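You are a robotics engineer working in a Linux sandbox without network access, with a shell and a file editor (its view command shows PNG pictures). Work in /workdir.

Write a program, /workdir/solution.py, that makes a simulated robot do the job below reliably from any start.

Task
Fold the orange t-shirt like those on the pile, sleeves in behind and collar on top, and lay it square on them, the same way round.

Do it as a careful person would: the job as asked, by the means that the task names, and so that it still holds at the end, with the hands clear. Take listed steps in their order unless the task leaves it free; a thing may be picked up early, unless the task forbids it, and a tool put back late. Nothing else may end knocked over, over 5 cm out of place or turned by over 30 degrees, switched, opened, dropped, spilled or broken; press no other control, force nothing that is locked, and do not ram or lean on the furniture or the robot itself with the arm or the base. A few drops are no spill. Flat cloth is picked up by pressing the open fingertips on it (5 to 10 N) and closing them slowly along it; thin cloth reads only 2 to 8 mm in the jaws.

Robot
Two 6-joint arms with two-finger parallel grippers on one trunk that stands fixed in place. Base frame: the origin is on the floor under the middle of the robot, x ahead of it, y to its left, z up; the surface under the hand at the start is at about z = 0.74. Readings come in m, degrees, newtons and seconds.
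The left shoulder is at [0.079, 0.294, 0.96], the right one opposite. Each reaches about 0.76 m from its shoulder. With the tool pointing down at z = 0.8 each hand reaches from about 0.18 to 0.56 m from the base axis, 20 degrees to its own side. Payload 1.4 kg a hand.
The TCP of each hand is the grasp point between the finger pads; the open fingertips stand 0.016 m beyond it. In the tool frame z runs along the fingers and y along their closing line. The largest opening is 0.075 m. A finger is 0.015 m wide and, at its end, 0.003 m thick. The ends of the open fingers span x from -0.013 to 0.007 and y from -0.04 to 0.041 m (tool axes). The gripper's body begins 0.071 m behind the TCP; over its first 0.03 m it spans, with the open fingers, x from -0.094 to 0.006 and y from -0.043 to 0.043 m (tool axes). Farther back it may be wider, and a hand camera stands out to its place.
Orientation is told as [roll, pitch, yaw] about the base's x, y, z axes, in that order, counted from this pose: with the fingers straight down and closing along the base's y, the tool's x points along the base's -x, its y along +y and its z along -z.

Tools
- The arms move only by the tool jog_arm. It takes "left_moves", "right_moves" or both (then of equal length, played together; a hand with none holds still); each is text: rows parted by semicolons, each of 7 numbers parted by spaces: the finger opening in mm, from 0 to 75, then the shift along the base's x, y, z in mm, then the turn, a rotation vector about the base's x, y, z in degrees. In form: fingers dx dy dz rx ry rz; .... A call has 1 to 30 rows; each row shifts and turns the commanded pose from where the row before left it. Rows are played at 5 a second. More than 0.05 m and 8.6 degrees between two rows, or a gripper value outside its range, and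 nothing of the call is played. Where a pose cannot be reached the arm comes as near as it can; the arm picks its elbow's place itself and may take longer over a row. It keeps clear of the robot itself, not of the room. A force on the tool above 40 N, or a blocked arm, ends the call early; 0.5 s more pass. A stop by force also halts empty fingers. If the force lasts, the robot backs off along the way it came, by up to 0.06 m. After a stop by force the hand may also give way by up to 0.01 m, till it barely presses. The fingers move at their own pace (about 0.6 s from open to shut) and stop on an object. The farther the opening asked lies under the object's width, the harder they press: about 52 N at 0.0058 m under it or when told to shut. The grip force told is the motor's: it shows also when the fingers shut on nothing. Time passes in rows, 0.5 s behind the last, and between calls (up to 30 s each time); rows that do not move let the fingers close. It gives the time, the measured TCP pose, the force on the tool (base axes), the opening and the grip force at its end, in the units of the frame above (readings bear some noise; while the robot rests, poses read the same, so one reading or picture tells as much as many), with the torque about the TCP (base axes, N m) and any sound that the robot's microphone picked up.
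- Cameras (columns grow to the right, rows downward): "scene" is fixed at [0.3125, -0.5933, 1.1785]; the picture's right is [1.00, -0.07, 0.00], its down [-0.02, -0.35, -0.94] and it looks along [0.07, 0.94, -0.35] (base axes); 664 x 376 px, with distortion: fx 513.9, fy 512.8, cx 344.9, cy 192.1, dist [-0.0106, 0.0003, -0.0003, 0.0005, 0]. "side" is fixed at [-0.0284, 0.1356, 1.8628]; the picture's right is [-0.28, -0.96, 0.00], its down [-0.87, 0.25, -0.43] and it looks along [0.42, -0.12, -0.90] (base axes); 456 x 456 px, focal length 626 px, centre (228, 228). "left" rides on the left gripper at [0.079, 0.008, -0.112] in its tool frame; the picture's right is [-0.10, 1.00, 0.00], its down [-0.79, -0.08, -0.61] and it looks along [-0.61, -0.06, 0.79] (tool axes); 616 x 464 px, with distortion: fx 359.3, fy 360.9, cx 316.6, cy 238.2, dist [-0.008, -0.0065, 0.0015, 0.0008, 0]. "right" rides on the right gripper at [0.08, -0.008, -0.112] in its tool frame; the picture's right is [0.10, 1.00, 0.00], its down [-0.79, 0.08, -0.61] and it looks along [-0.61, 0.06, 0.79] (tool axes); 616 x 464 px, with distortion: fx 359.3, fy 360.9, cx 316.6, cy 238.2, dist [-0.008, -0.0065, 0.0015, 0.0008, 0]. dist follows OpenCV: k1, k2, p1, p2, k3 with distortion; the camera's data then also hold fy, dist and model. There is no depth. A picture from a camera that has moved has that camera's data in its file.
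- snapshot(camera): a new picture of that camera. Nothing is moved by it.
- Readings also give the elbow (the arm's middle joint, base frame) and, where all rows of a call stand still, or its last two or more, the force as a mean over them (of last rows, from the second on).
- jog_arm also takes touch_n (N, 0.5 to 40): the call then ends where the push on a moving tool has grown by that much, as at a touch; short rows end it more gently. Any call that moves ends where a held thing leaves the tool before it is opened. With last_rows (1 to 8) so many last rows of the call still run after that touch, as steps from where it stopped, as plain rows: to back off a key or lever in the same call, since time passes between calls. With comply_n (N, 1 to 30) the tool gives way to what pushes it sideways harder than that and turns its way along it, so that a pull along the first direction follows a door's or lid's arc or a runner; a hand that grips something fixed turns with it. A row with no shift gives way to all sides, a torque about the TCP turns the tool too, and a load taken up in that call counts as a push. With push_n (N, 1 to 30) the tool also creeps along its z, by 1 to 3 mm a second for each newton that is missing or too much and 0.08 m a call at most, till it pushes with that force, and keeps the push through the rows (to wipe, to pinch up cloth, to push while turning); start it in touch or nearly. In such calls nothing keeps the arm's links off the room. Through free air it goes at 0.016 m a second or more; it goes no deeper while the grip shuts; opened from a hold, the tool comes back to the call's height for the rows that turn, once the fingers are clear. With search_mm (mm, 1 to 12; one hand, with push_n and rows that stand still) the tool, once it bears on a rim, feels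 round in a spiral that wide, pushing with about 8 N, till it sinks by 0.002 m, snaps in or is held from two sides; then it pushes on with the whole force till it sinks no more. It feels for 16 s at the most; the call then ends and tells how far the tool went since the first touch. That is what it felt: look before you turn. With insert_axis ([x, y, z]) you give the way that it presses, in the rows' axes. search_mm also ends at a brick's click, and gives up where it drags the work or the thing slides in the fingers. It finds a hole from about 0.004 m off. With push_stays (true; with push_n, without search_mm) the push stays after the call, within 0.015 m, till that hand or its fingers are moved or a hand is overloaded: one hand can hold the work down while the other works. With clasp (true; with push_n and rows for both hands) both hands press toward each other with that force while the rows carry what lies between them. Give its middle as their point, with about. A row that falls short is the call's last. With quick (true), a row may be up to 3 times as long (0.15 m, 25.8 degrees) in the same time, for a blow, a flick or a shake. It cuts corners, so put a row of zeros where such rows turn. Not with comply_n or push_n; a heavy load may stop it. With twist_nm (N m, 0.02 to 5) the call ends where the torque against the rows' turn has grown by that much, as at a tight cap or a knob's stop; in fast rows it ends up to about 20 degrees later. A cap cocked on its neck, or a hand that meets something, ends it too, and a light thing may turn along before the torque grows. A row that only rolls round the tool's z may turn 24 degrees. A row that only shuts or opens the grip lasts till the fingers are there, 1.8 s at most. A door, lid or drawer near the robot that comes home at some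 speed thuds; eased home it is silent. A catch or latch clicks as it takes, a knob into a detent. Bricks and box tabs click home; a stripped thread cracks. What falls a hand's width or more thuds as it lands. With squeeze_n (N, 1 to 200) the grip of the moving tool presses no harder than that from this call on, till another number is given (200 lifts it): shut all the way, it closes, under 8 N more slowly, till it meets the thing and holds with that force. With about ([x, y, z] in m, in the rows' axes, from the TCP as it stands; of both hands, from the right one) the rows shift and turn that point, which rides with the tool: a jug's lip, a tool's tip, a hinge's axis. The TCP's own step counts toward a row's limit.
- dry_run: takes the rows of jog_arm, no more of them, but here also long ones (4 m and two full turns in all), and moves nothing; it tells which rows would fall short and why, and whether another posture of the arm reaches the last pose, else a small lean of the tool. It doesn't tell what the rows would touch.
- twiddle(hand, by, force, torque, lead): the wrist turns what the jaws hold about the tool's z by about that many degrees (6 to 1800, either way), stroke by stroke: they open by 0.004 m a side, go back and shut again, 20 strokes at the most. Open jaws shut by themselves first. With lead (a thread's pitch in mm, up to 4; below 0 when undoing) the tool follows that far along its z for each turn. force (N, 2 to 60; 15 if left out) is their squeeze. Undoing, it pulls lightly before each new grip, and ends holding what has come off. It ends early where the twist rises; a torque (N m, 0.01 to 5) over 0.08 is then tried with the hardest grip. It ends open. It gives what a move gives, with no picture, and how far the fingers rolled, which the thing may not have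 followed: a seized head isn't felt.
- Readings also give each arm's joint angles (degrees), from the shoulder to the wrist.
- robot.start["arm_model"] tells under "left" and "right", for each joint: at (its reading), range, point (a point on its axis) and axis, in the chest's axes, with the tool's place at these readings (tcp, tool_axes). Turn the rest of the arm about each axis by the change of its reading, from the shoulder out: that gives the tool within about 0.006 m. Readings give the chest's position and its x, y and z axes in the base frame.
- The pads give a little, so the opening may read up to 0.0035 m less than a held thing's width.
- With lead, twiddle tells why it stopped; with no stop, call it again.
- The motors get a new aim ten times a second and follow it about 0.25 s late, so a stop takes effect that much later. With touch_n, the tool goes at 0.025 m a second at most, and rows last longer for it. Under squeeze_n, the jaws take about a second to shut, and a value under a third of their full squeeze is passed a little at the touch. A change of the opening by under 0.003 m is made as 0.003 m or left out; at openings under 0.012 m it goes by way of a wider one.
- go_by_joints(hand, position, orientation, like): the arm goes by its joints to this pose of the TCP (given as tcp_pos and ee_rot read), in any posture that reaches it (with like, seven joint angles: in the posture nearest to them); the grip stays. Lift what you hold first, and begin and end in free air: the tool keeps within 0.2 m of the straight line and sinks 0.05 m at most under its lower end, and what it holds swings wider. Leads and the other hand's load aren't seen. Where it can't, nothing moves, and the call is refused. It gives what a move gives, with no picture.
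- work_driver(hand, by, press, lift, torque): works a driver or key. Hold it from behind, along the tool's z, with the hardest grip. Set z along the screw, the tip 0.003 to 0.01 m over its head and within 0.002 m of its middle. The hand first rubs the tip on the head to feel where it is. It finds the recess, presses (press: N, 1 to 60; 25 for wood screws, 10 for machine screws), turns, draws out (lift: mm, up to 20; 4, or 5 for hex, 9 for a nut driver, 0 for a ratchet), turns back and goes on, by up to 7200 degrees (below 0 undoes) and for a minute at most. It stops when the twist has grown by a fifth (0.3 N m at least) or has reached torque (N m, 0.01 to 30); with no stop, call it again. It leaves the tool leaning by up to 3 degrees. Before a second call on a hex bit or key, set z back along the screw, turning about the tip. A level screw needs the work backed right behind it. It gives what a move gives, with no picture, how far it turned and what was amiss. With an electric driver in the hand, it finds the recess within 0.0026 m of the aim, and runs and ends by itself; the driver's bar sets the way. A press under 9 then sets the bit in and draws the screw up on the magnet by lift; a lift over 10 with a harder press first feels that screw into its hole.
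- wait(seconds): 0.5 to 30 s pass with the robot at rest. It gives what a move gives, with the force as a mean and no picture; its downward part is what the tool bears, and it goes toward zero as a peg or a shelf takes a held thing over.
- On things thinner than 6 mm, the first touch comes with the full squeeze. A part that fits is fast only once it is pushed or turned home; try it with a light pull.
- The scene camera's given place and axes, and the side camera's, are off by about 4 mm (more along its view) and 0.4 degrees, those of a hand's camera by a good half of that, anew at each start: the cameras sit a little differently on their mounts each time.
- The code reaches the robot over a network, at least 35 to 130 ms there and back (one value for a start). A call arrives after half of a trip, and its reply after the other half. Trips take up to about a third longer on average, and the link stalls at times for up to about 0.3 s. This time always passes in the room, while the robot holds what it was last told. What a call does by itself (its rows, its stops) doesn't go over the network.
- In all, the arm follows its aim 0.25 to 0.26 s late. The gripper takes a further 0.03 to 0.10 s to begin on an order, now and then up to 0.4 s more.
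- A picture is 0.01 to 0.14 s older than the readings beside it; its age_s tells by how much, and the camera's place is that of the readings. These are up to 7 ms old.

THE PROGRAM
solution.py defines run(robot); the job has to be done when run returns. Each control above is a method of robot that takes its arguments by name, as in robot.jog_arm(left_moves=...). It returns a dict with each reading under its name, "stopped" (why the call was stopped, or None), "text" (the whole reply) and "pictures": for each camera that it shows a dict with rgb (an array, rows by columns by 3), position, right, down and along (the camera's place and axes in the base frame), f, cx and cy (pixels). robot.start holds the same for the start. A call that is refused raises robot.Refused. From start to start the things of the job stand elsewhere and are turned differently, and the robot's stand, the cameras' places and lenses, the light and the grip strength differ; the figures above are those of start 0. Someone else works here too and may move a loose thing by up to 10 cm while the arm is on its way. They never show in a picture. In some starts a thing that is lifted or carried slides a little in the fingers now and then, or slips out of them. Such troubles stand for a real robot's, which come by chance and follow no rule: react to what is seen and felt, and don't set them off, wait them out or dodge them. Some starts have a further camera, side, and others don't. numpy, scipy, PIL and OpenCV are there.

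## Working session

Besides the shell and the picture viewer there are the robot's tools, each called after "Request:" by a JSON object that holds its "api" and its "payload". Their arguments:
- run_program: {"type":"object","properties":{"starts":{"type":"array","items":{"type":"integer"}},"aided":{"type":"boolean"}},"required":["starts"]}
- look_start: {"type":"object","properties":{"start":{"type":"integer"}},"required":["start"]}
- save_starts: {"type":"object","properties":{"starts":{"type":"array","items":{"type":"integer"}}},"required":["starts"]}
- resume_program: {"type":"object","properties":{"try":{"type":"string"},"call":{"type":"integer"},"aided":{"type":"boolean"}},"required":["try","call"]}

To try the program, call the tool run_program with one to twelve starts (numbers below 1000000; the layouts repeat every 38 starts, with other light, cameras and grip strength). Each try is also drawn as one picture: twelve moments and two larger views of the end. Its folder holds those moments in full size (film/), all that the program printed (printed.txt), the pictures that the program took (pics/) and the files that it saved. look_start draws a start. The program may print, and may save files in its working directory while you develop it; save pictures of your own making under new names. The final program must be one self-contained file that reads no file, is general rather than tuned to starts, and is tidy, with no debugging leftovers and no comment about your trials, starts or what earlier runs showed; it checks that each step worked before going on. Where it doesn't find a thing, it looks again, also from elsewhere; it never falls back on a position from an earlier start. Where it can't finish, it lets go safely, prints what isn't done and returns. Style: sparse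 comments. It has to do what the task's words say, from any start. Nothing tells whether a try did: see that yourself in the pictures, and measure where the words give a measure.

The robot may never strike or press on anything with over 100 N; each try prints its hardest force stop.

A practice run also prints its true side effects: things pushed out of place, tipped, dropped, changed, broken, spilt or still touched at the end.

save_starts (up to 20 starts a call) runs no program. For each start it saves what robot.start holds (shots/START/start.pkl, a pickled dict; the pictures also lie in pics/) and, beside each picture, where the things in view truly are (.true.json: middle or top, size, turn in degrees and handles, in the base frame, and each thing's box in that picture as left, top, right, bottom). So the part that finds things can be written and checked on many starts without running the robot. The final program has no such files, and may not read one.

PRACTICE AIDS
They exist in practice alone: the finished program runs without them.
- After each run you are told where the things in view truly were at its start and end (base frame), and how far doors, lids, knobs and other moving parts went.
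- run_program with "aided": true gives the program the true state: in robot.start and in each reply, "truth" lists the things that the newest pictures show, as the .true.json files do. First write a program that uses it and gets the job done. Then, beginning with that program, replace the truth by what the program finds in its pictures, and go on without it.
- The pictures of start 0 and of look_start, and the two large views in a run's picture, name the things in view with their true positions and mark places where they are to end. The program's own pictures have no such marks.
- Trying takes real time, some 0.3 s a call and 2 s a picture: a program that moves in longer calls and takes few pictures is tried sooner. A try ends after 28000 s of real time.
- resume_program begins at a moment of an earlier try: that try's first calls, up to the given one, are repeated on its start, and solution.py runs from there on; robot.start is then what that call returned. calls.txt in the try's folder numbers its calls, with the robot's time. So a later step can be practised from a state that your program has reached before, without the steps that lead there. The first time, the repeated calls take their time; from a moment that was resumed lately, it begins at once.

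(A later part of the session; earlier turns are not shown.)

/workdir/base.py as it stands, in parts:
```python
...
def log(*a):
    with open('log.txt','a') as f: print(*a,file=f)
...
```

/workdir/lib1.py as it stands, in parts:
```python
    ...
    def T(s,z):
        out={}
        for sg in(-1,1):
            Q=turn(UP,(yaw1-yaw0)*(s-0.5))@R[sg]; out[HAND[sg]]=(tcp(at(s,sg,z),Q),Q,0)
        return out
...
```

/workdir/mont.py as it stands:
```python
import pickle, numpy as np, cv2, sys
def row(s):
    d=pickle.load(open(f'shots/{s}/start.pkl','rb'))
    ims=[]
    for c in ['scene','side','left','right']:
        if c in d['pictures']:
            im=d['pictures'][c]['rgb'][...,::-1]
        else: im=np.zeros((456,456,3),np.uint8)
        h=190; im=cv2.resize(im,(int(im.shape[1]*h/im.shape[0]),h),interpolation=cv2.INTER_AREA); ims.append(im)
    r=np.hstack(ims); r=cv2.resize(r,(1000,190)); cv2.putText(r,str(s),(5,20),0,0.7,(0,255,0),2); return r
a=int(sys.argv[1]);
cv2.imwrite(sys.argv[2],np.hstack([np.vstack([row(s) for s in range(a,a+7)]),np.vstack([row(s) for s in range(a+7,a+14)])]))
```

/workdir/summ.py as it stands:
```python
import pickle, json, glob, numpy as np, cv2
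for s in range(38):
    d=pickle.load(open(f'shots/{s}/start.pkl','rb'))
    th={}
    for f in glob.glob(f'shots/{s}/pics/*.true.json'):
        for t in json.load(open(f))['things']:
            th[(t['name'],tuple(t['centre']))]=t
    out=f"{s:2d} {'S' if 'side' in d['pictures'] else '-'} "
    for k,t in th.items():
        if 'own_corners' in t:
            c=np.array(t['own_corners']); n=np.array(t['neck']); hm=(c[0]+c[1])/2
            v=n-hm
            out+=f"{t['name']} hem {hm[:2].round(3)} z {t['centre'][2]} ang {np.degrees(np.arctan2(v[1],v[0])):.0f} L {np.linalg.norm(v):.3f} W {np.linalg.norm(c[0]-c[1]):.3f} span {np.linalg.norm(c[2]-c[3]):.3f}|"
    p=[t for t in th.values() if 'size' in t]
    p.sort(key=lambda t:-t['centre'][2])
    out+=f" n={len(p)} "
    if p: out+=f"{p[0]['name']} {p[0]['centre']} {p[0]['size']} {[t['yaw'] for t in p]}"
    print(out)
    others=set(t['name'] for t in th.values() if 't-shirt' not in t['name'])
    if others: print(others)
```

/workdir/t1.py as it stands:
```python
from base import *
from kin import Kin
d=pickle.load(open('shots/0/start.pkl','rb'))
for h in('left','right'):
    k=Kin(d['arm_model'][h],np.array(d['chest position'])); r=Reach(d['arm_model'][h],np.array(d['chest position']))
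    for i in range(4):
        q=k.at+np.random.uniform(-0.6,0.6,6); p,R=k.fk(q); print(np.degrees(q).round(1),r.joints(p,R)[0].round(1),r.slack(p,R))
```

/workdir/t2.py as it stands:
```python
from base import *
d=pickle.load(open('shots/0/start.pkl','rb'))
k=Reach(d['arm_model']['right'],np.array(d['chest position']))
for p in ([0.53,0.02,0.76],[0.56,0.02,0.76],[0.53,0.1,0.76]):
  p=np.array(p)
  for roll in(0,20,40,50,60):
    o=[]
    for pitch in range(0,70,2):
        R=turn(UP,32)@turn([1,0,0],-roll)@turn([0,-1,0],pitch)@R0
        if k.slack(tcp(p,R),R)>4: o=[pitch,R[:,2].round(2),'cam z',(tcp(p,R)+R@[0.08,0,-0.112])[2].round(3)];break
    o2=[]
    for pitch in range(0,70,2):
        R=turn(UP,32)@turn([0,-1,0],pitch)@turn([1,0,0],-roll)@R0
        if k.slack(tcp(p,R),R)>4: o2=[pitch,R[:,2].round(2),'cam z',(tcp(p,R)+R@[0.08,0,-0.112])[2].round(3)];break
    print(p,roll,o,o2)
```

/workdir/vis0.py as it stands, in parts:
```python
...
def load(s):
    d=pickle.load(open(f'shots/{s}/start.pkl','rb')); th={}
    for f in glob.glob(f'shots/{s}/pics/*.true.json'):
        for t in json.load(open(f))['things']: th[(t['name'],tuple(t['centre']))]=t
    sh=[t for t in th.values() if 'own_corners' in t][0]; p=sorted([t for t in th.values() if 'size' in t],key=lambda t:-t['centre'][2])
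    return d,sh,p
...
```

View /workdir/tmp/t.png

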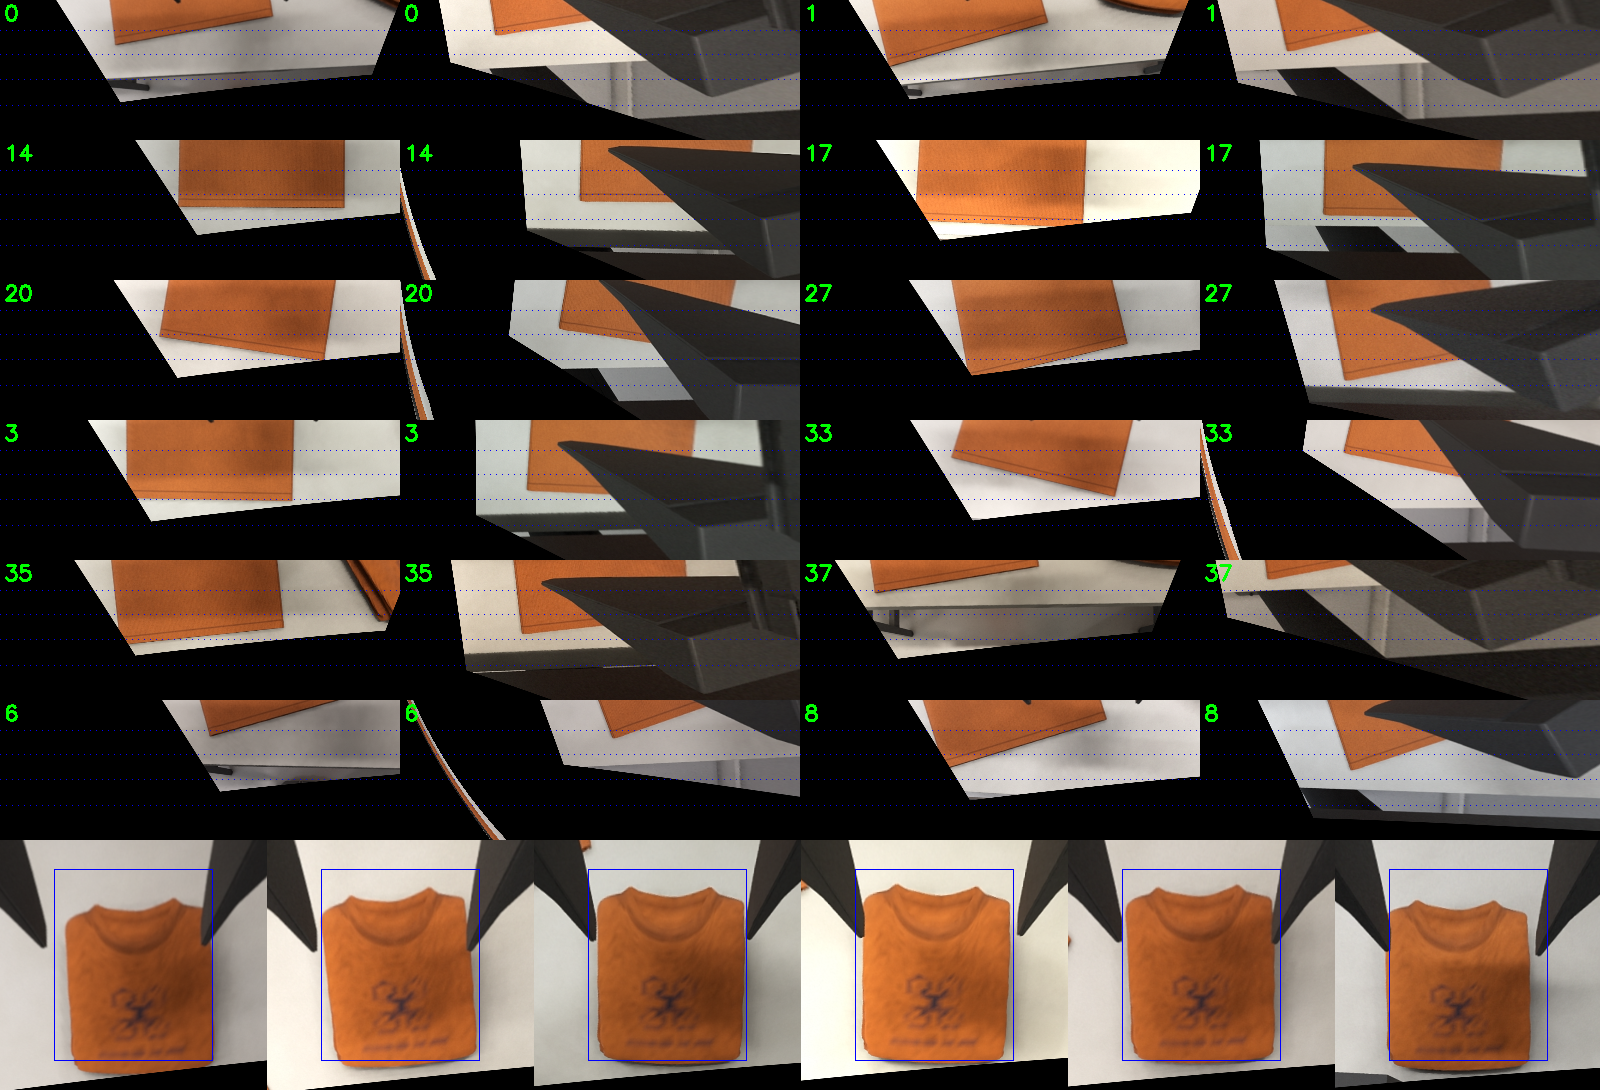

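```bash
mkdir -p /workdir/src /workdir/old; cd /workdir; mv e[0-9].py e1[0-9].py t1.py t2.py kin.py mont.py summ.py old/ 2>/dev/null
cat > src/a_geom.py <<'EOF'
"""Fold the t-shirt like those on the pile and lay it on them.

The shirt lies back up. Its sides are folded in, its shoulders are brought over to the hem,
and the packet is turned round on the table and towed onto the pile by one corner.
Lengths are in m and angles in degrees; u runs from hem to collar and v to the left of it.
"""
from collections import namedtuple

import cv2
import numpy as np
from scipy.optimize import least_squares
from scipy.spatial.transform import Rotation

TABLE = 0.74
UP = np.array([0.0, 0.0, 1.0])
FINGERS_DOWN = np.diag([-1.0, 1.0, -1.0])
FINGERTIPS = np.array([-0.003, 0.0, 0.016])

Pose = namedtuple('Pose', 'tip axes opening')
Shape = namedtuple('Shape', 'outline heights')


class Trouble(Exception):
    """A step that could not be done."""


def mirrored(half):
    half = np.array(half)
    return np.vstack([half, half[-2::-1] * [1, -1]])


SHIRT = Shape(mirrored([(0, 0), (0, 0.1665), (0.265, 0.168), (0.25, 0.203), (0.34, 0.26), (0.38, 0.195),
                        (0.405, 0.142), (0.44, 0.067), (0.453, 0.053), (0.44, 0.03), (0.435, 0)]), [0.003])
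PILE = Shape(mirrored([(-0.113, 0), (-0.111, 0.074), (-0.098, 0.087), (0.074, 0.091), (0.088, 0.081),
                       (0.106, 0.05), (0.093, 0.03), (0.09, 0)]), [0.01, 0.032])
PILE_TOP = 0.042


def unit(vector):
    return vector / np.linalg.norm(vector)


def turn(axis, angle):
    return Rotation.from_rotvec(unit(axis) * angle, degrees=True).as_matrix()


def toward(heading):
    return turn(UP, heading)[:, 0]


def heading_of(vector):
    return np.degrees(np.arctan2(vector[1], vector[0]))


def wrapped(angle, period=360):
    return (angle + period / 2) % period - period / 2


def flat(vector):
    return vector * [1, 1, 0]


def raised(point, height):
    return np.r_[point[:2], TABLE + height]


def upright(yaw):
    return turn(UP, yaw) @ FINGERS_DOWN


def pointed(axes, direction, angle):
    """The tool's axes with the fingertips swung toward a level direction."""
    return turn(np.cross(direction, UP), angle) @ axes


def blend(first, second, share):
    step = Rotation.from_matrix(second @ first.T).as_rotvec()
    return Rotation.from_rotvec(step * share).as_matrix() @ first


def shares(count):
    return np.arange(1, count + 1) / count


def bow(share):
    """Height profile, from 0 over 1 to 0, along which cloth is carried over its fold."""
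    return (1.03 - np.hypot(2 * share - 1, 0.25)) / 0.78


def outside(points, outline):
    """Signed distance of points from a polyline that has the inside on its right."""
    start, run = outline[:-1], np.diff(outline, axis=0)
    offset = points[:, None] - start
    offset -= np.clip((offset * run).sum(2) / (run * run).sum(1), 0, 1)[..., None] * run
    distance = np.linalg.norm(offset, axis=2)
    left = run[:, 0] * offset[..., 1] - run[:, 1] * offset[..., 0]
    nearest = (distance - 1e-4 * np.abs(left) / np.linalg.norm(run, axis=1)).argmin(1)
    rows = np.arange(len(points))
    return distance[rows, nearest] * np.sign(left[rows, nearest])


class Frame:
    """A place and a direction on the table."""

    def __init__(self, origin, yaw):
        self.origin, self.yaw = raised(origin, 0), yaw
        self.u, self.v = toward(yaw), toward(yaw + 90)

    def at(self, u, v, height=0.0):
        return self.origin + np.multiply.outer(u, self.u) + np.multiply.outer(v, self.v) + height * UP

    def local(self, points):
        return (points - self.origin) @ np.c_[self.u, self.v]

    def gap(self, other):
        return np.linalg.norm(self.origin - other.origin), abs(wrapped(self.yaw - other.yaw))


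EOF
cat > src/b_vis.py <<'EOF'
class View:
    """A picture, sorted into orange cloth, bare ground and dark parts that may hide cloth."""

    def __init__(self, picture, arm=None):
        self.arm, self.rgb = arm, picture['rgb']
        self.place = np.array(picture['position'])
        self.axes = np.array([picture['right'], picture['down'], picture['along']])
        self.lens = np.array([[picture['f'], 0, picture['cx']], [0, picture.get('fy', picture['f']), picture['cy']],
                              [0, 0, 1]], float)
        self.distortion = np.array(picture.get('dist', np.zeros(5)), float)
        self.pivot, self.hinges = (arm.tip, arm.hinges()) if arm else (self.place, np.eye(3))

        red, green, blue = cv2.split(cv2.GaussianBlur(self.rgb, (0, 0), 0.8).astype(float))
        orange = (red - blue > 0.4 * (red + 10)) & (red > 1.25 * green) & (red > 45)
        self.cloth = cv2.morphologyEx(orange.astype(np.uint8), cv2.MORPH_OPEN, np.ones((3, 3)))
        dark = (red < 0.45 * np.percentile(red, 80)) & ~orange
        dark = cv2.dilate(cv2.morphologyEx(dark.astype(np.uint8), cv2.MORPH_OPEN, np.ones((5, 5))), np.ones((11, 11)))
        dark[:3] = dark[-3:] = dark[:, :3] = dark[:, -3:] = 1
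        self.label = np.where(self.cloth, 1, np.where(dark, 0, -1)).astype(np.float32)
        contours = cv2.findContours(self.cloth, cv2.RETR_EXTERNAL, cv2.CHAIN_APPROX_NONE)[0]
        rim = np.vstack([np.zeros((1, 2), int)] + [contour[::5, 0] for contour in contours if len(contour) > 60])
        self.rim = self.rays(rim[dark[rim[:, 1], rim[:, 0]] == 0])

    def rays(self, pixels):
        if not len(pixels):
            return np.zeros((0, 3))
        plane = cv2.undistortPoints(pixels.astype(float)[:, None], self.lens, self.distortion)[:, 0]
        return np.c_[plane, np.ones(len(plane))]

    def camera(self, skew=None):
        """Place and axes of the camera, with the arm's skew taken as a turn about its fingertips."""
        if skew is None:
            skew = self.arm.skew if self.arm else np.zeros(3)
        swing = Rotation.from_rotvec(skew @ self.hinges, degrees=True).as_matrix()
        return self.pivot + swing @ (self.place - self.pivot), self.axes @ swing.T

    def ground(self, rays, height, skew=None, shift=0):
        place, axes = self.camera(skew)
        place, rays = place + shift, rays @ axes
        return place + rays * ((TABLE + height - place[2]) / np.minimum(rays[:, 2], -0.01))[:, None]

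    def sample(self, image, points):
        """The image's values where the points of a grid appear, 0 outside the picture."""
        place, axes = self.camera()
        x, y, depth = np.moveaxis((points - place) @ axes.T, -1, 0)
        x, y = x / np.maximum(depth, 1e-3), y / np.maximum(depth, 1e-3)
        k1, k2, p1, p2, k3 = self.distortion
        r2 = np.minimum(x * x + y * y, 2)
        radial = 1 + r2 * (k1 + r2 * (k2 + r2 * k3))
        column = self.lens[0, 0] * (x * radial + 2 * p1 * x * y + p2 * (r2 + 2 * x * x)) + self.lens[0, 2]
        row = self.lens[1, 1] * (y * radial + 2 * p2 * x * y + p1 * (r2 + 2 * y * y)) + self.lens[1, 2]
        column[(depth < 0.02) | (r2 >= 2)] = -9
        return cv2.remap(image, column.astype(np.float32), row.astype(np.float32), cv2.INTER_LINEAR)

    def corner(self, guess, direction, height, radius):
        """The cloth's outermost point in a direction, near a guess; None where no such point shows."""
        points = self.ground(self.rim, height)
        points = points[np.linalg.norm(flat(points - guess), axis=1) < radius]
        if len(points) < 8:
            return None
        reach = points @ direction
        found = points[reach > reach.max() - 0.002].mean(0)
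        beyond = Frame(found, heading_of(direction)).at(*np.meshgrid([0.007, 0.012], [-0.012, 0, 0.012]), height)
        if self.sample(self.label, beyond).max() > 0.5:
            return None
        return raised(found + direction * (reach.max() - found @ direction), 0)


def search(views, shape, guess, distance, angle, avoid=None):
    """The rough frame of a shape near a guess, or None."""
    cell, size = 0.01, int((distance + 0.55) / 0.01)
    grid = np.arange(-size, size + 1) * cell
    points = Frame(guess.origin, 0).at(*np.meshgrid(grid, grid, indexing='ij'), shape.heights[-1])
    seen = np.clip(sum(view.sample(view.label, points) for view in views), -1, 1)
    if avoid is not None:
        frame, other = avoid
        seen[outside(frame.local(points.reshape(-1, 3)), other.outline).reshape(seen.shape) < 0.02] = -0.3
    best = (0.3, None)
    for yaw in guess.yaw + np.arange(-angle, angle + 1, 3):
        inside = np.zeros((111, 111), np.uint8)
        corners = Frame(np.zeros(3), yaw).at(*shape.outline.T)[:, 1::-1] / cell + 55
        cv2.fillPoly(inside, [np.round(corners).astype(np.int32)], 1)
        weight = 2.0 * inside - cv2.dilate(inside, np.ones((7, 7)))
        score = cv2.matchTemplate(seen, weight.astype(np.float32), cv2.TM_CCORR) / np.abs(weight).sum()
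        row, column = np.unravel_index(score.argmax(), score.shape)
        if score.max() > best[0]:
            best = (score.max(), Frame(points[row + 55, column + 55], yaw))
    return best[1]


def match(views, shape, guess, calibrate=False):
    """Fit a shape's outline to the cloth's rim. Gives its frame and the share of the rim near it that fits."""
    arms = list(dict.fromkeys(view.arm for view in views))
    doubt = np.r_[0.3, 0.3, 60, np.repeat([3 if calibrate else arm.doubt for arm in arms], 3),
                  [0.005, 0.005, 0.003] * len(views)]

    def unpack(x):
        x = (x * doubt).reshape(-1, 3)
        frame = Frame(guess.origin + x[0], guess.yaw + x[0, 2])
        return frame, {arm: arm.skew + x[1 + n] for n, arm in enumerate(arms)}, x[1 + len(arms):]

    def misfits(x, rims):
        frame, skews, shifts = unpack(x)
        return [np.min([outside(frame.local(view.ground(rim, height, skews[view.arm], shift)), shape.outline)
                        for height in shape.heights], axis=0) for view, rim, shift in zip(views, rims, shifts)]

    x, rims = np.zeros(len(doubt)), [view.rim for view in views]
    for gate in (0.045, 0.02, 0.008):
        near = [rim[np.abs(misfit) < gate] for rim, misfit in zip(rims, misfits(x, rims))]
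        x = least_squares(lambda x: np.r_[np.arcsinh(np.concatenate(misfits(x, near)) / (gate / 4)) * 0.6, x],
                          x, max_nfev=12).x
    frame, skews, _ = unpack(x)
    misfit = np.abs(np.concatenate(misfits(x, rims)))
    quality = (misfit < 0.004).sum() / max((misfit < 0.025).sum(), 60)
    if calibrate and quality > 0.8:
        for arm in arms:
            arm.skew, arm.doubt = skews[arm], 1.0
    return frame, quality


EOF
cat > vis7.py <<'EOF'
import pickle,glob,re,time,sys
exec(open('src/a_geom.py').read()); exec(open('src/b_vis.py').read())
np.set_printoptions(linewidth=200,suppress=True)
class A:
    def __init__(s,y): s.base=np.array([0.06,y,0]); s.skew=np.zeros(3); s.doubt=3
    def hinges(s):
        n=unit(np.cross(UP,s.tip-s.base)); z=s.R[:,2]; return np.array([n,unit(np.cross(n,z)),z])
def data(d):
    st,D=pickle.load(open(d+'/views.pkl','rb')); arms={'left':A(.3),'right':A(-.3)}; V={}
    for tag,h,r in [('start',h,st) for h in arms]+D:
        if tag!='start':
            l=[l for l in open(d+'/log.txt') if l.startswith(tag[:4]) and f' {h} cmd' in l][int(tag[4]) if tag[:4]=='pile' else 0]
            m=re.search(r'got (\[.*?\]) rot (\[.*?\])',l); r[h+'_tcp_pos']=eval(m[1]); r[h+'_ee_rot']=eval(m[2])
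        a=arms[h]; a.R=Rotation.from_euler('xyz',r[h+'_ee_rot'],degrees=True).as_matrix()@FINGERS_DOWN; a.tip=r[h+'_tcp_pos']+a.R@FINGERTIPS
        V[tag,h[0]]=View(r['pictures'][h],a)
    for c in('scene','side'): V[c]=View(st['pictures'][c])
    t=[t for t in st['truth'] if 'own_corners' in t][0]; c=np.array(t['own_corners']); o=(c[0]+c[1])/2; S=Frame(o,heading_of(t['neck']-o))
    t=max([t for t in D[-2][2]['truth'] if 'size' in t],key=lambda t:t['centre'][2]); P=Frame(np.array(t['centre']),t['yaw']+90)
    return V,arms,S,P
def err(f,T,u=0): return None if f is None else np.r_[T.local(f.at(u,0))*1000-[u*1000,0],f.yaw-T.yaw].round(1)
if __name__=='__main__':
  for d in sorted(glob.glob('runs/030*')):
    V,arms,S,P=data(d); t0=time.time()
    g=search([V['start','l'],V['start','r'],V['scene'],V['side']],SHIRT,Frame(np.array([0.27,0,0]),0),0.3,45)
    f,q=match([V[t,h] for t in eval(sys.argv[1]) for h in 'lr'],SHIRT,g,True)
    p0=search([V['pile0','r'],V['fwd','r']],PILE,Frame(np.array([0.42,-0.45,0]),0),0.3,45,(f,SHIRT))
    p1,q1=match([V['pile1','r']],PILE,p0); p2,q2=match([V['pile1','r'],V['pile2','r']],PILE,p0)
    print(d[14:],err(g,S,.2).round(),err(f,S,.2),round(q,2),arms['left'].skew.round(1),arms['right'].skew.round(1),'pile',err(p0,P).round(),err(p1,P),round(q1,2),err(p2,P),round(q2,2),round(time.time()-t0,1))
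EOF
python3 vis7.py "['sideways']"; python3 vis7.py "['sideways','fwd']"
```

```text
0 [ 2.  3. -0.] [-3.3 -2.3  1. ] 0.97 [0.7 2.1 1.3] [-3.1 -2.9  1.8] pile [-10.  -2.   4.] [-2.9  2.3  0.9] 0.98 [-6.6  7.   1. ] 0.93 0.7
1 [-7.  5.  2.] [-1.4 -0.9  1.3] 0.97 [0.1 0.7 1.9] [-1.4 -1.1  3.8] pile [-13.   7.   3.] [2.1 1.5 1.6] 0.96 [-1.7  3.8  1.6] 0.96 0.5
14 [-5. -4.  3.] [-3.4 -4.5  0.1] 0.99 [3.8 1.6 0.2] [ 0.1 -1.8 -1.3] pile [ 1. 15.  0.] [4.4 0.2 0.7] 0.97 [ 7.5 -1.9  1.1] 0.94 0.5
17 [-4. -2. -2.] [-2.9 -6.2  0. ] 0.99 [ 3.8 -0.6  1.5] [-0.7 -1.1 -1.8] pile [-0.  6.  0.] [ 3.7 -0.2  0.3] 0.98 [ 0.3 -1.4  0.6] 0.96 0.5
20 [-8. -0.  1.] [-3.2  0.5  0.5] 0.99 [1.9 1.8 0.8] [-0.5 -1.7  0.6] pile [-8. 10.  0.] [4.7 2.8 1. ] 0.98 [1.8 1.  1.2] 0.95 0.5
27 [-9. -2.  0.] [-3.7 -0.  -0.3] 0.98 [-2.4  1.5 -1.5] [-2.7 -3.2  1. ] pile [-6. 16. -1.] [6.5 9.8 0.2] 0.97 [ 8.6 11.5  0.7] 0.92 0.5
3 [-1. 12.  1.] [-2.2  1.   0.6] 1.0 [1.9 1.8 0.8] [ 2.2 -2.   1.7] pile [-3.  6.  1.] [ 1.6 -1.9  0.4] 0.97 [-3.1 -2.2  0.5] 0.96 0.4
33 [ 2.  2. -1.] [-2.8 -1.2 -0.9] 0.97 [ 0.6  3.6 -1.4] [-3.5  0.1 -2.1] pile [ 7. 18.  0.] [8.3 6.2 0.1] 0.97 [12.5  5.3  0.5] 0.94 0.5
35 [ 0.  1. -1.] [-4.6 -2.1  0.6] 0.99 [ 2.5 -0.1  3.2] [-0.2 -2.2  1.1] pile [ 4.  9. -4.] [1.2 2.9 2. ] 0.97 [6.2 4.8 3.4] 0.98 0.5
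37 [-1.  0.  1.] [-2.8  1.1 -0.2] 0.97 [5.4 1.9 2.2] [ 0.4 -1.6  0.6] pile [-12.  -4.   0.] [ 2.7 -2.6 -0. ] 0.97 [-0.7 -3.   0.1] 0.96 0.5
6 [ 4. -3.  2.] [-4.4 -0.4  0.5] 0.98 [ 0.9 -0.3  3.9] [ 2.5 -2.  -1.7] pile [-23.   1.   0.] [ 8.3 -3.7  0.7] 0.96 [10.1 -6.3  1.6] 0.99 0.5
8 [ 1. -5. -3.] [-5.5 -8.3 -1.2] 1.0 [ 2.3  1.  -0.3] [ 0.9  0.2 -2.4] pile [-20.  -5.   4.] [-4.  -2.3 -1.1] 0.97 [ 2.6 -2.7 -0.1] 0.98 0.5
0 [ 2.  3. -0.] [ 3.5 -4.7  0.7] 0.95 [-0.   1.7  1.5] [-4.7 -1.6  1.8] pile [-1.  3.  4.] [ 1.1 -0.   1.1] 0.98 [-3.   5.9  0.9] 0.94 0.9
1 [-7.  5.  2.] [ 1.7 -4.3 -0.1] 0.95 [-0.7 -0.   3. ] [-1.9 -0.1  5.2] pile [-11.  -3.   3.] [ 3.2 -2.6  0.2] 0.96 [-0.   0.7  0.1] 0.95 0.9
14 [-5. -4.  3.] [ 1.4 -4.5  0.7] 0.98 [ 3.3  1.  -0.7] [-1.3 -1.4 -1.7] pile [6. 2. 0.] [ 4.9 -3.4  1.1] 0.98 [ 7.8 -3.2  1.3] 0.93 1.1
17 [-4. -2. -2.] [ 0.2 -5.7  0.3] 0.98 [ 3.8 -1.   0.9] [-1.7 -0.1 -1.8] pile [-5. -3.  3.] [ 3.5 -3.8  0.4] 0.98 [ 0.5 -2.8  0.5] 0.96 1.0
20 [-8. -0.  1.] [1.1 1.5 1.8] 0.98 [ 1.6  1.3 -0.7] [-2.2 -0.9 -0.4] pile [4. 2. 0.] [6.4 0.  2.1] 0.99 [3.2 0.8 2. ] 0.97 1.0
27 [-9. -2.  0.] [ 2.1 -2.   0.1] 0.94 [-3.5 -0.8 -2. ] [-4.3 -2.   0.8] pile [ 3.  5. -4.] [6.4 5.3 0.5] 0.98 [ 8.7 10.1  0.9] 0.93 1.2
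3 [-1. 12.  1.] [1.8 1.2 1. ] 0.99 [1.3 1.2 0.2] [ 0.8 -1.5  1.7] pile [-3.  6. -2.] [ 3.1 -6.   0.5] 0.98 [-1.8 -3.6  0.4] 0.97 1.1
33 [ 2.  2. -1.] [ 2.2  0.6 -0.5] 0.93 [-0.3  2.6 -2. ] [-4.6  1.  -2.3] pile [14.  6.  0.] [7.9 2.7 0.4] 0.98 [12.7  4.1  0.5] 0.95 1.1
35 [ 0.  1. -1.] [ 0.7 -2.9  0.4] 0.98 [ 1.5 -0.7  3.1] [-1.  -1.7  1.7] pile [-1.  0. -4.] [ 1.5 -0.1  1.5] 0.97 [6.9 3.2 2.9] 0.98 0.9
37 [-1.  0.  1.] [ 2.1 -2.4  0.3] 0.98 [5.1 2.  1.4] [-1.1 -0.5  0.1] pile [-2. -2.  3.] [ 5.5 -4.5  0.5] 0.99 [ 2.  -3.4  0.5] 0.97 0.9
6 [ 4. -3.  2.] [ 0.6 -2.5  0.6] 0.97 [ 0.6 -0.9  3.8] [ 0.9 -1.7 -1.8] pile [-10.  -4.  -3.] [12.4 -4.8  0.9] 0.97 [11.2 -7.2  1.4] 0.99 1.1
8 [ 1. -5. -3.] [-3.6 -9.7 -1.9] 0.99 [2.3 0.6 0.4] [ 0.3  0.6 -1.8] pile [-6. -9.  4.] [-3.  -3.9 -1.7] 0.97 [ 3.4 -4.1 -0.8] 0.98 0.9
```

```bash
cd /workdir; ls; ls src old; wc -l src/*.py base.py lib1.py; cat src/a_geom.py
```

```text
base.py
keys.py
last.py
lib1.py
mk.sh
mock.py
old
pics
runs
sheet.py
sheets.py
shots
solution.py
src
start0
t3.py
tmp
top.py
vis0.py
vis1.py
vis2.py
vis3.py
vis4.py
vis5.py
vis6.py
vis7.py
old:
e1.py
e10.py
e11.py
e12.py
e13.py
e14.py
e15.py
e16.py
e17.py
e18.py
e19.py
e2.py
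e3.py
e4.py
e5.py
e6.py
e7.py
e8.py
e9.py
kin.py
mont.py
summ.py
t1.py
t2.py

src:
a_geom.py
b_vis.py
  118 src/a_geom.py
  120 src/b_vis.py
  158 base.py
  329 lib1.py
  725 total
"""Fold the t-shirt like those on the pile and lay it on them.

The shirt lies back up. Its sides are folded in, its shoulders are brought over to the hem,
and the packet is turned round on the table and towed onto the pile by one corner.
Lengths are in m and angles in degrees; u runs from hem to collar and v to the left of it.
"""
from collections import namedtuple

import cv2
import numpy as np
from scipy.optimize import least_squares
from scipy.spatial.transform import Rotation

TABLE = 0.74
UP = np.array([0.0, 0.0, 1.0])
FINGERS_DOWN = np.diag([-1.0, 1.0, -1.0])
FINGERTIPS = np.array([-0.003, 0.0, 0.016])

Pose = namedtuple('Pose', 'tip axes opening')
Shape = namedtuple('Shape', 'outline heights')


class Trouble(Exception):
    """A step that could not be done."""


def mirrored(half):
    half = np.array(half)
    return np.vstack([half, half[-2::-1] * [1, -1]])


SHIRT = Shape(mirrored([(0, 0), (0, 0.1665), (0.265, 0.168), (0.25, 0.203), (0.34, 0.26), (0.38, 0.195),
                        (0.405, 0.142), (0.44, 0.067), (0.453, 0.053), (0.44, 0.03), (0.435, 0)]), [0.003])
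PILE = Shape(mirrored([(-0.113, 0), (-0.111, 0.074), (-0.098, 0.087), (0.074, 0.091), (0.088, 0.081),
                       (0.106, 0.05), (0.093, 0.03), (0.09, 0)]), [0.01, 0.032])
PILE_TOP = 0.042


def unit(vector):
    return vector / np.linalg.norm(vector)


def turn(axis, angle):
    return Rotation.from_rotvec(unit(axis) * angle, degrees=True).as_matrix()


def toward(heading):
    return turn(UP, heading)[:, 0]


def heading_of(vector):
    return np.degrees(np.arctan2(vector[1], vector[0]))


def wrapped(angle, period=360):
    return (angle + period / 2) % period - period / 2


def flat(vector):
    return vector * [1, 1, 0]


def raised(point, height):
    return np.r_[point[:2], TABLE + height]


def upright(yaw):
    return turn(UP, yaw) @ FINGERS_DOWN


def pointed(axes, direction, angle):
    """The tool's axes with the fingertips swung toward a level direction."""
    return turn(np.cross(direction, UP), angle) @ axes


def blend(first, second, share):
    step = Rotation.from_matrix(second @ first.T).as_rotvec()
    return Rotation.from_rotvec(step * share).as_matrix() @ first


def shares(count):
    return np.arange(1, count + 1) / count


def bow(share):
    """Height profile, from 0 over 1 to 0, along which cloth is carried over its fold."""
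    return (1.03 - np.hypot(2 * share - 1, 0.25)) / 0.78


def outside(points, outline):
    """Signed distance of points from a polyline that has the inside on its right."""
    start, run = outline[:-1], np.diff(outline, axis=0)
    offset = points[:, None] - start
    offset -= np.clip((offset * run).sum(2) / (run * run).sum(1), 0, 1)[..., None] * run
    distance = np.linalg.norm(offset, axis=2)
    left = run[:, 0] * offset[..., 1] - run[:, 1] * offset[..., 0]
    nearest = (distance - 1e-4 * np.abs(left) / np.linalg.norm(run, axis=1)).argmin(1)
    rows = np.arange(len(points))
    return distance[rows, nearest] * np.sign(left[rows, nearest])


class Frame:
    """A place and a direction on the table."""

    def __init__(self, origin, yaw):
        self.origin, self.yaw = raised(origin, 0), yaw
        self.u, self.v = toward(yaw), toward(yaw + 90)

    def at(self, u, v, height=0.0):
        return self.origin + np.multiply.outer(u, self.u) + np.multiply.outer(v, self.v) + height * UP

    def local(self, points):
        return (points - self.origin) @ np.c_[self.u, self.v]

    def gap(self, other):
        return np.linalg.norm(self.origin - other.origin), abs(wrapped(self.yaw - other.yaw))
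```

```bash
cd /workdir; cat src/b_vis.py; cat vis7.py
```

```text
class View:
    """A picture, sorted into orange cloth, bare ground and dark parts that may hide cloth."""

    def __init__(self, picture, arm=None):
        self.arm, self.rgb = arm, picture['rgb']
        self.place = np.array(picture['position'])
        self.axes = np.array([picture['right'], picture['down'], picture['along']])
        self.lens = np.array([[picture['f'], 0, picture['cx']], [0, picture.get('fy', picture['f']), picture['cy']],
                              [0, 0, 1]], float)
        self.distortion = np.array(picture.get('dist', np.zeros(5)), float)
        self.pivot, self.hinges = (arm.tip, arm.hinges()) if arm else (self.place, np.eye(3))

        red, green, blue = cv2.split(cv2.GaussianBlur(self.rgb, (0, 0), 0.8).astype(float))
        orange = (red - blue > 0.4 * (red + 10)) & (red > 1.25 * green) & (red > 45)
        self.cloth = cv2.morphologyEx(orange.astype(np.uint8), cv2.MORPH_OPEN, np.ones((3, 3)))
        dark = (red < 0.45 * np.percentile(red, 80)) & ~orange
        dark = cv2.dilate(cv2.morphologyEx(dark.astype(np.uint8), cv2.MORPH_OPEN, np.ones((5, 5))), np.ones((11, 11)))
        dark[:3] = dark[-3:] = dark[:, :3] = dark[:, -3:] = 1
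        self.label = np.where(self.cloth, 1, np.where(dark, 0, -1)).astype(np.float32)
        contours = cv2.findContours(self.cloth, cv2.RETR_EXTERNAL, cv2.CHAIN_APPROX_NONE)[0]
        rim = np.vstack([np.zeros((1, 2), int)] + [contour[::5, 0] for contour in contours if len(contour) > 60])
        self.rim = self.rays(rim[dark[rim[:, 1], rim[:, 0]] == 0])

    def rays(self, pixels):
        if not len(pixels):
            return np.zeros((0, 3))
        plane = cv2.undistortPoints(pixels.astype(float)[:, None], self.lens, self.distortion)[:, 0]
        return np.c_[plane, np.ones(len(plane))]

    def camera(self, skew=None):
        """Place and axes of the camera, with the arm's skew taken as a turn about its fingertips."""
        if skew is None:
            skew = self.arm.skew if self.arm else np.zeros(3)
        swing = Rotation.from_rotvec(skew @ self.hinges, degrees=True).as_matrix()
        return self.pivot + swing @ (self.place - self.pivot), self.axes @ swing.T

    def ground(self, rays, height, skew=None, shift=0):
        place, axes = self.camera(skew)
        place, rays = place + shift, rays @ axes
        return place + rays * ((TABLE + height - place[2]) / np.minimum(rays[:, 2], -0.01))[:, None]

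    def sample(self, image, points):
        """The image's values where the points of a grid appear, 0 outside the picture."""
        place, axes = self.camera()
        x, y, depth = np.moveaxis((points - place) @ axes.T, -1, 0)
        x, y = x / np.maximum(depth, 1e-3), y / np.maximum(depth, 1e-3)
        k1, k2, p1, p2, k3 = self.distortion
        r2 = np.minimum(x * x + y * y, 2)
        radial = 1 + r2 * (k1 + r2 * (k2 + r2 * k3))
        column = self.lens[0, 0] * (x * radial + 2 * p1 * x * y + p2 * (r2 + 2 * x * x)) + self.lens[0, 2]
        row = self.lens[1, 1] * (y * radial + 2 * p2 * x * y + p1 * (r2 + 2 * y * y)) + self.lens[1, 2]
        column[(depth < 0.02) | (r2 >= 2)] = -9
        return cv2.remap(image, column.astype(np.float32), row.astype(np.float32), cv2.INTER_LINEAR)

    def corner(self, guess, direction, height, radius):
        """The cloth's outermost point in a direction, near a guess; None where no such point shows."""
        points = self.ground(self.rim, height)
        points = points[np.linalg.norm(flat(points - guess), axis=1) < radius]
        if len(points) < 8:
            return None
        reach = points @ direction
        found = points[reach > reach.max() - 0.002].mean(0)
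        beyond = Frame(found, heading_of(direction)).at(*np.meshgrid([0.007, 0.012], [-0.012, 0, 0.012]), height)
        if self.sample(self.label, beyond).max() > 0.5:
            return None
        return raised(found + direction * (reach.max() - found @ direction), 0)


def search(views, shape, guess, distance, angle, avoid=None):
    """The rough frame of a shape near a guess, or None."""
    cell, size = 0.01, int((distance + 0.55) / 0.01)
    grid = np.arange(-size, size + 1) * cell
    points = Frame(guess.origin, 0).at(*np.meshgrid(grid, grid, indexing='ij'), shape.heights[-1])
    seen = np.clip(sum(view.sample(view.label, points) for view in views), -1, 1)
    if avoid is not None:
        frame, other = avoid
        seen[outside(frame.local(points.reshape(-1, 3)), other.outline).reshape(seen.shape) < 0.02] = -0.3
    best = (0.3, None)
    for yaw in guess.yaw + np.arange(-angle, angle + 1, 3):
        inside = np.zeros((111, 111), np.uint8)
        corners = Frame(np.zeros(3), yaw).at(*shape.outline.T)[:, 1::-1] / cell + 55
        cv2.fillPoly(inside, [np.round(corners).astype(np.int32)], 1)
        weight = 2.0 * inside - cv2.dilate(inside, np.ones((7, 7)))
        score = cv2.matchTemplate(seen, weight.astype(np.float32), cv2.TM_CCORR) / np.abs(weight).sum()
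        row, column = np.unravel_index(score.argmax(), score.shape)
        if score.max() > best[0]:
            best = (score.max(), Frame(points[row + 55, column + 55], yaw))
    return best[1]


def match(views, shape, guess, calibrate=False):
    """Fit a shape's outline to the cloth's rim. Gives its frame and the share of the rim near it that fits."""
    arms = list(dict.fromkeys(view.arm for view in views))
    doubt = np.r_[0.3, 0.3, 60, np.repeat([3 if calibrate else arm.doubt for arm in arms], 3),
                  [0.005, 0.005, 0.003] * len(views)]

    def unpack(x):
        x = (x * doubt).reshape(-1, 3)
        frame = Frame(guess.origin + x[0], guess.yaw + x[0, 2])
        return frame, {arm: arm.skew + x[1 + n] for n, arm in enumerate(arms)}, x[1 + len(arms):]

    def misfits(x, rims):
        frame, skews, shifts = unpack(x)
        return [np.min([outside(frame.local(view.ground(rim, height, skews[view.arm], shift)), shape.outline)
                        for height in shape.heights], axis=0) for view, rim, shift in zip(views, rims, shifts)]

    x, rims = np.zeros(len(doubt)), [view.rim for view in views]
    for gate in (0.045, 0.02, 0.008):
        near = [rim[np.abs(misfit) < gate] for rim, misfit in zip(rims, misfits(x, rims))]
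        x = least_squares(lambda x: np.r_[np.arcsinh(np.concatenate(misfits(x, near)) / (gate / 4)) * 0.6, x],
                          x, max_nfev=12).x
    frame, skews, _ = unpack(x)
    misfit = np.abs(np.concatenate(misfits(x, rims)))
    quality = (misfit < 0.004).sum() / max((misfit < 0.025).sum(), 60)
    if calibrate and quality > 0.8:
        for arm in arms:
            arm.skew, arm.doubt = skews[arm], 1.0
    return frame, quality


import pickle,glob,re,time,sys
exec(open('src/a_geom.py').read()); exec(open('src/b_vis.py').read())
np.set_printoptions(linewidth=200,suppress=True)
class A:
    def __init__(s,y): s.base=np.array([0.06,y,0]); s.skew=np.zeros(3); s.doubt=3
    def hinges(s):
        n=unit(np.cross(UP,s.tip-s.base)); z=s.R[:,2]; return np.array([n,unit(np.cross(n,z)),z])
def data(d):
    st,D=pickle.load(open(d+'/views.pkl','rb')); arms={'left':A(.3),'right':A(-.3)}; V={}
    for tag,h,r in [('start',h,st) for h in arms]+D:
        if tag!='start':
            l=[l for l in open(d+'/log.txt') if l.startswith(tag[:4]) and f' {h} cmd' in l][int(tag[4]) if tag[:4]=='pile' else 0]
            m=re.search(r'got (\[.*?\]) rot (\[.*?\])',l); r[h+'_tcp_pos']=eval(m[1]); r[h+'_ee_rot']=eval(m[2])
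        a=arms[h]; a.R=Rotation.from_euler('xyz',r[h+'_ee_rot'],degrees=True).as_matrix()@FINGERS_DOWN; a.tip=r[h+'_tcp_pos']+a.R@FINGERTIPS
        V[tag,h[0]]=View(r['pictures'][h],a)
    for c in('scene','side'): V[c]=View(st['pictures'][c])
    t=[t for t in st['truth'] if 'own_corners' in t][0]; c=np.array(t['own_corners']); o=(c[0]+c[1])/2; S=Frame(o,heading_of(t['neck']-o))
    t=max([t for t in D[-2][2]['truth'] if 'size' in t],key=lambda t:t['centre'][2]); P=Frame(np.array(t['centre']),t['yaw']+90)
    return V,arms,S,P
def err(f,T,u=0): return None if f is None else np.r_[T.local(f.at(u,0))*1000-[u*1000,0],f.yaw-T.yaw].round(1)
if __name__=='__main__':
  for d in sorted(glob.glob('runs/030*')):
    V,arms,S,P=data(d); t0=time.time()
    g=search([V['start','l'],V['start','r'],V['scene'],V['side']],SHIRT,Frame(np.array([0.27,0,0]),0),0.3,45)
    f,q=match([V[t,h] for t in eval(sys.argv[1]) for h in 'lr'],SHIRT,g,True)
    p0=search([V['pile0','r'],V['fwd','r']],PILE,Frame(np.array([0.42,-0.45,0]),0),0.3,45,(f,SHIRT))
    p1,q1=match([V['pile1','r']],PILE,p0); p2,q2=match([V['pile1','r'],V['pile2','r']],PILE,p0)
    print(d[14:],err(g,S,.2).round(),err(f,S,.2),round(q,2),arms['left'].skew.round(1),arms['right'].skew.round(1),'pile',err(p0,P).round(),err(p1,P),round(q1,2),err(p2,P),round(q2,2),round(time.time()-t0,1))
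```

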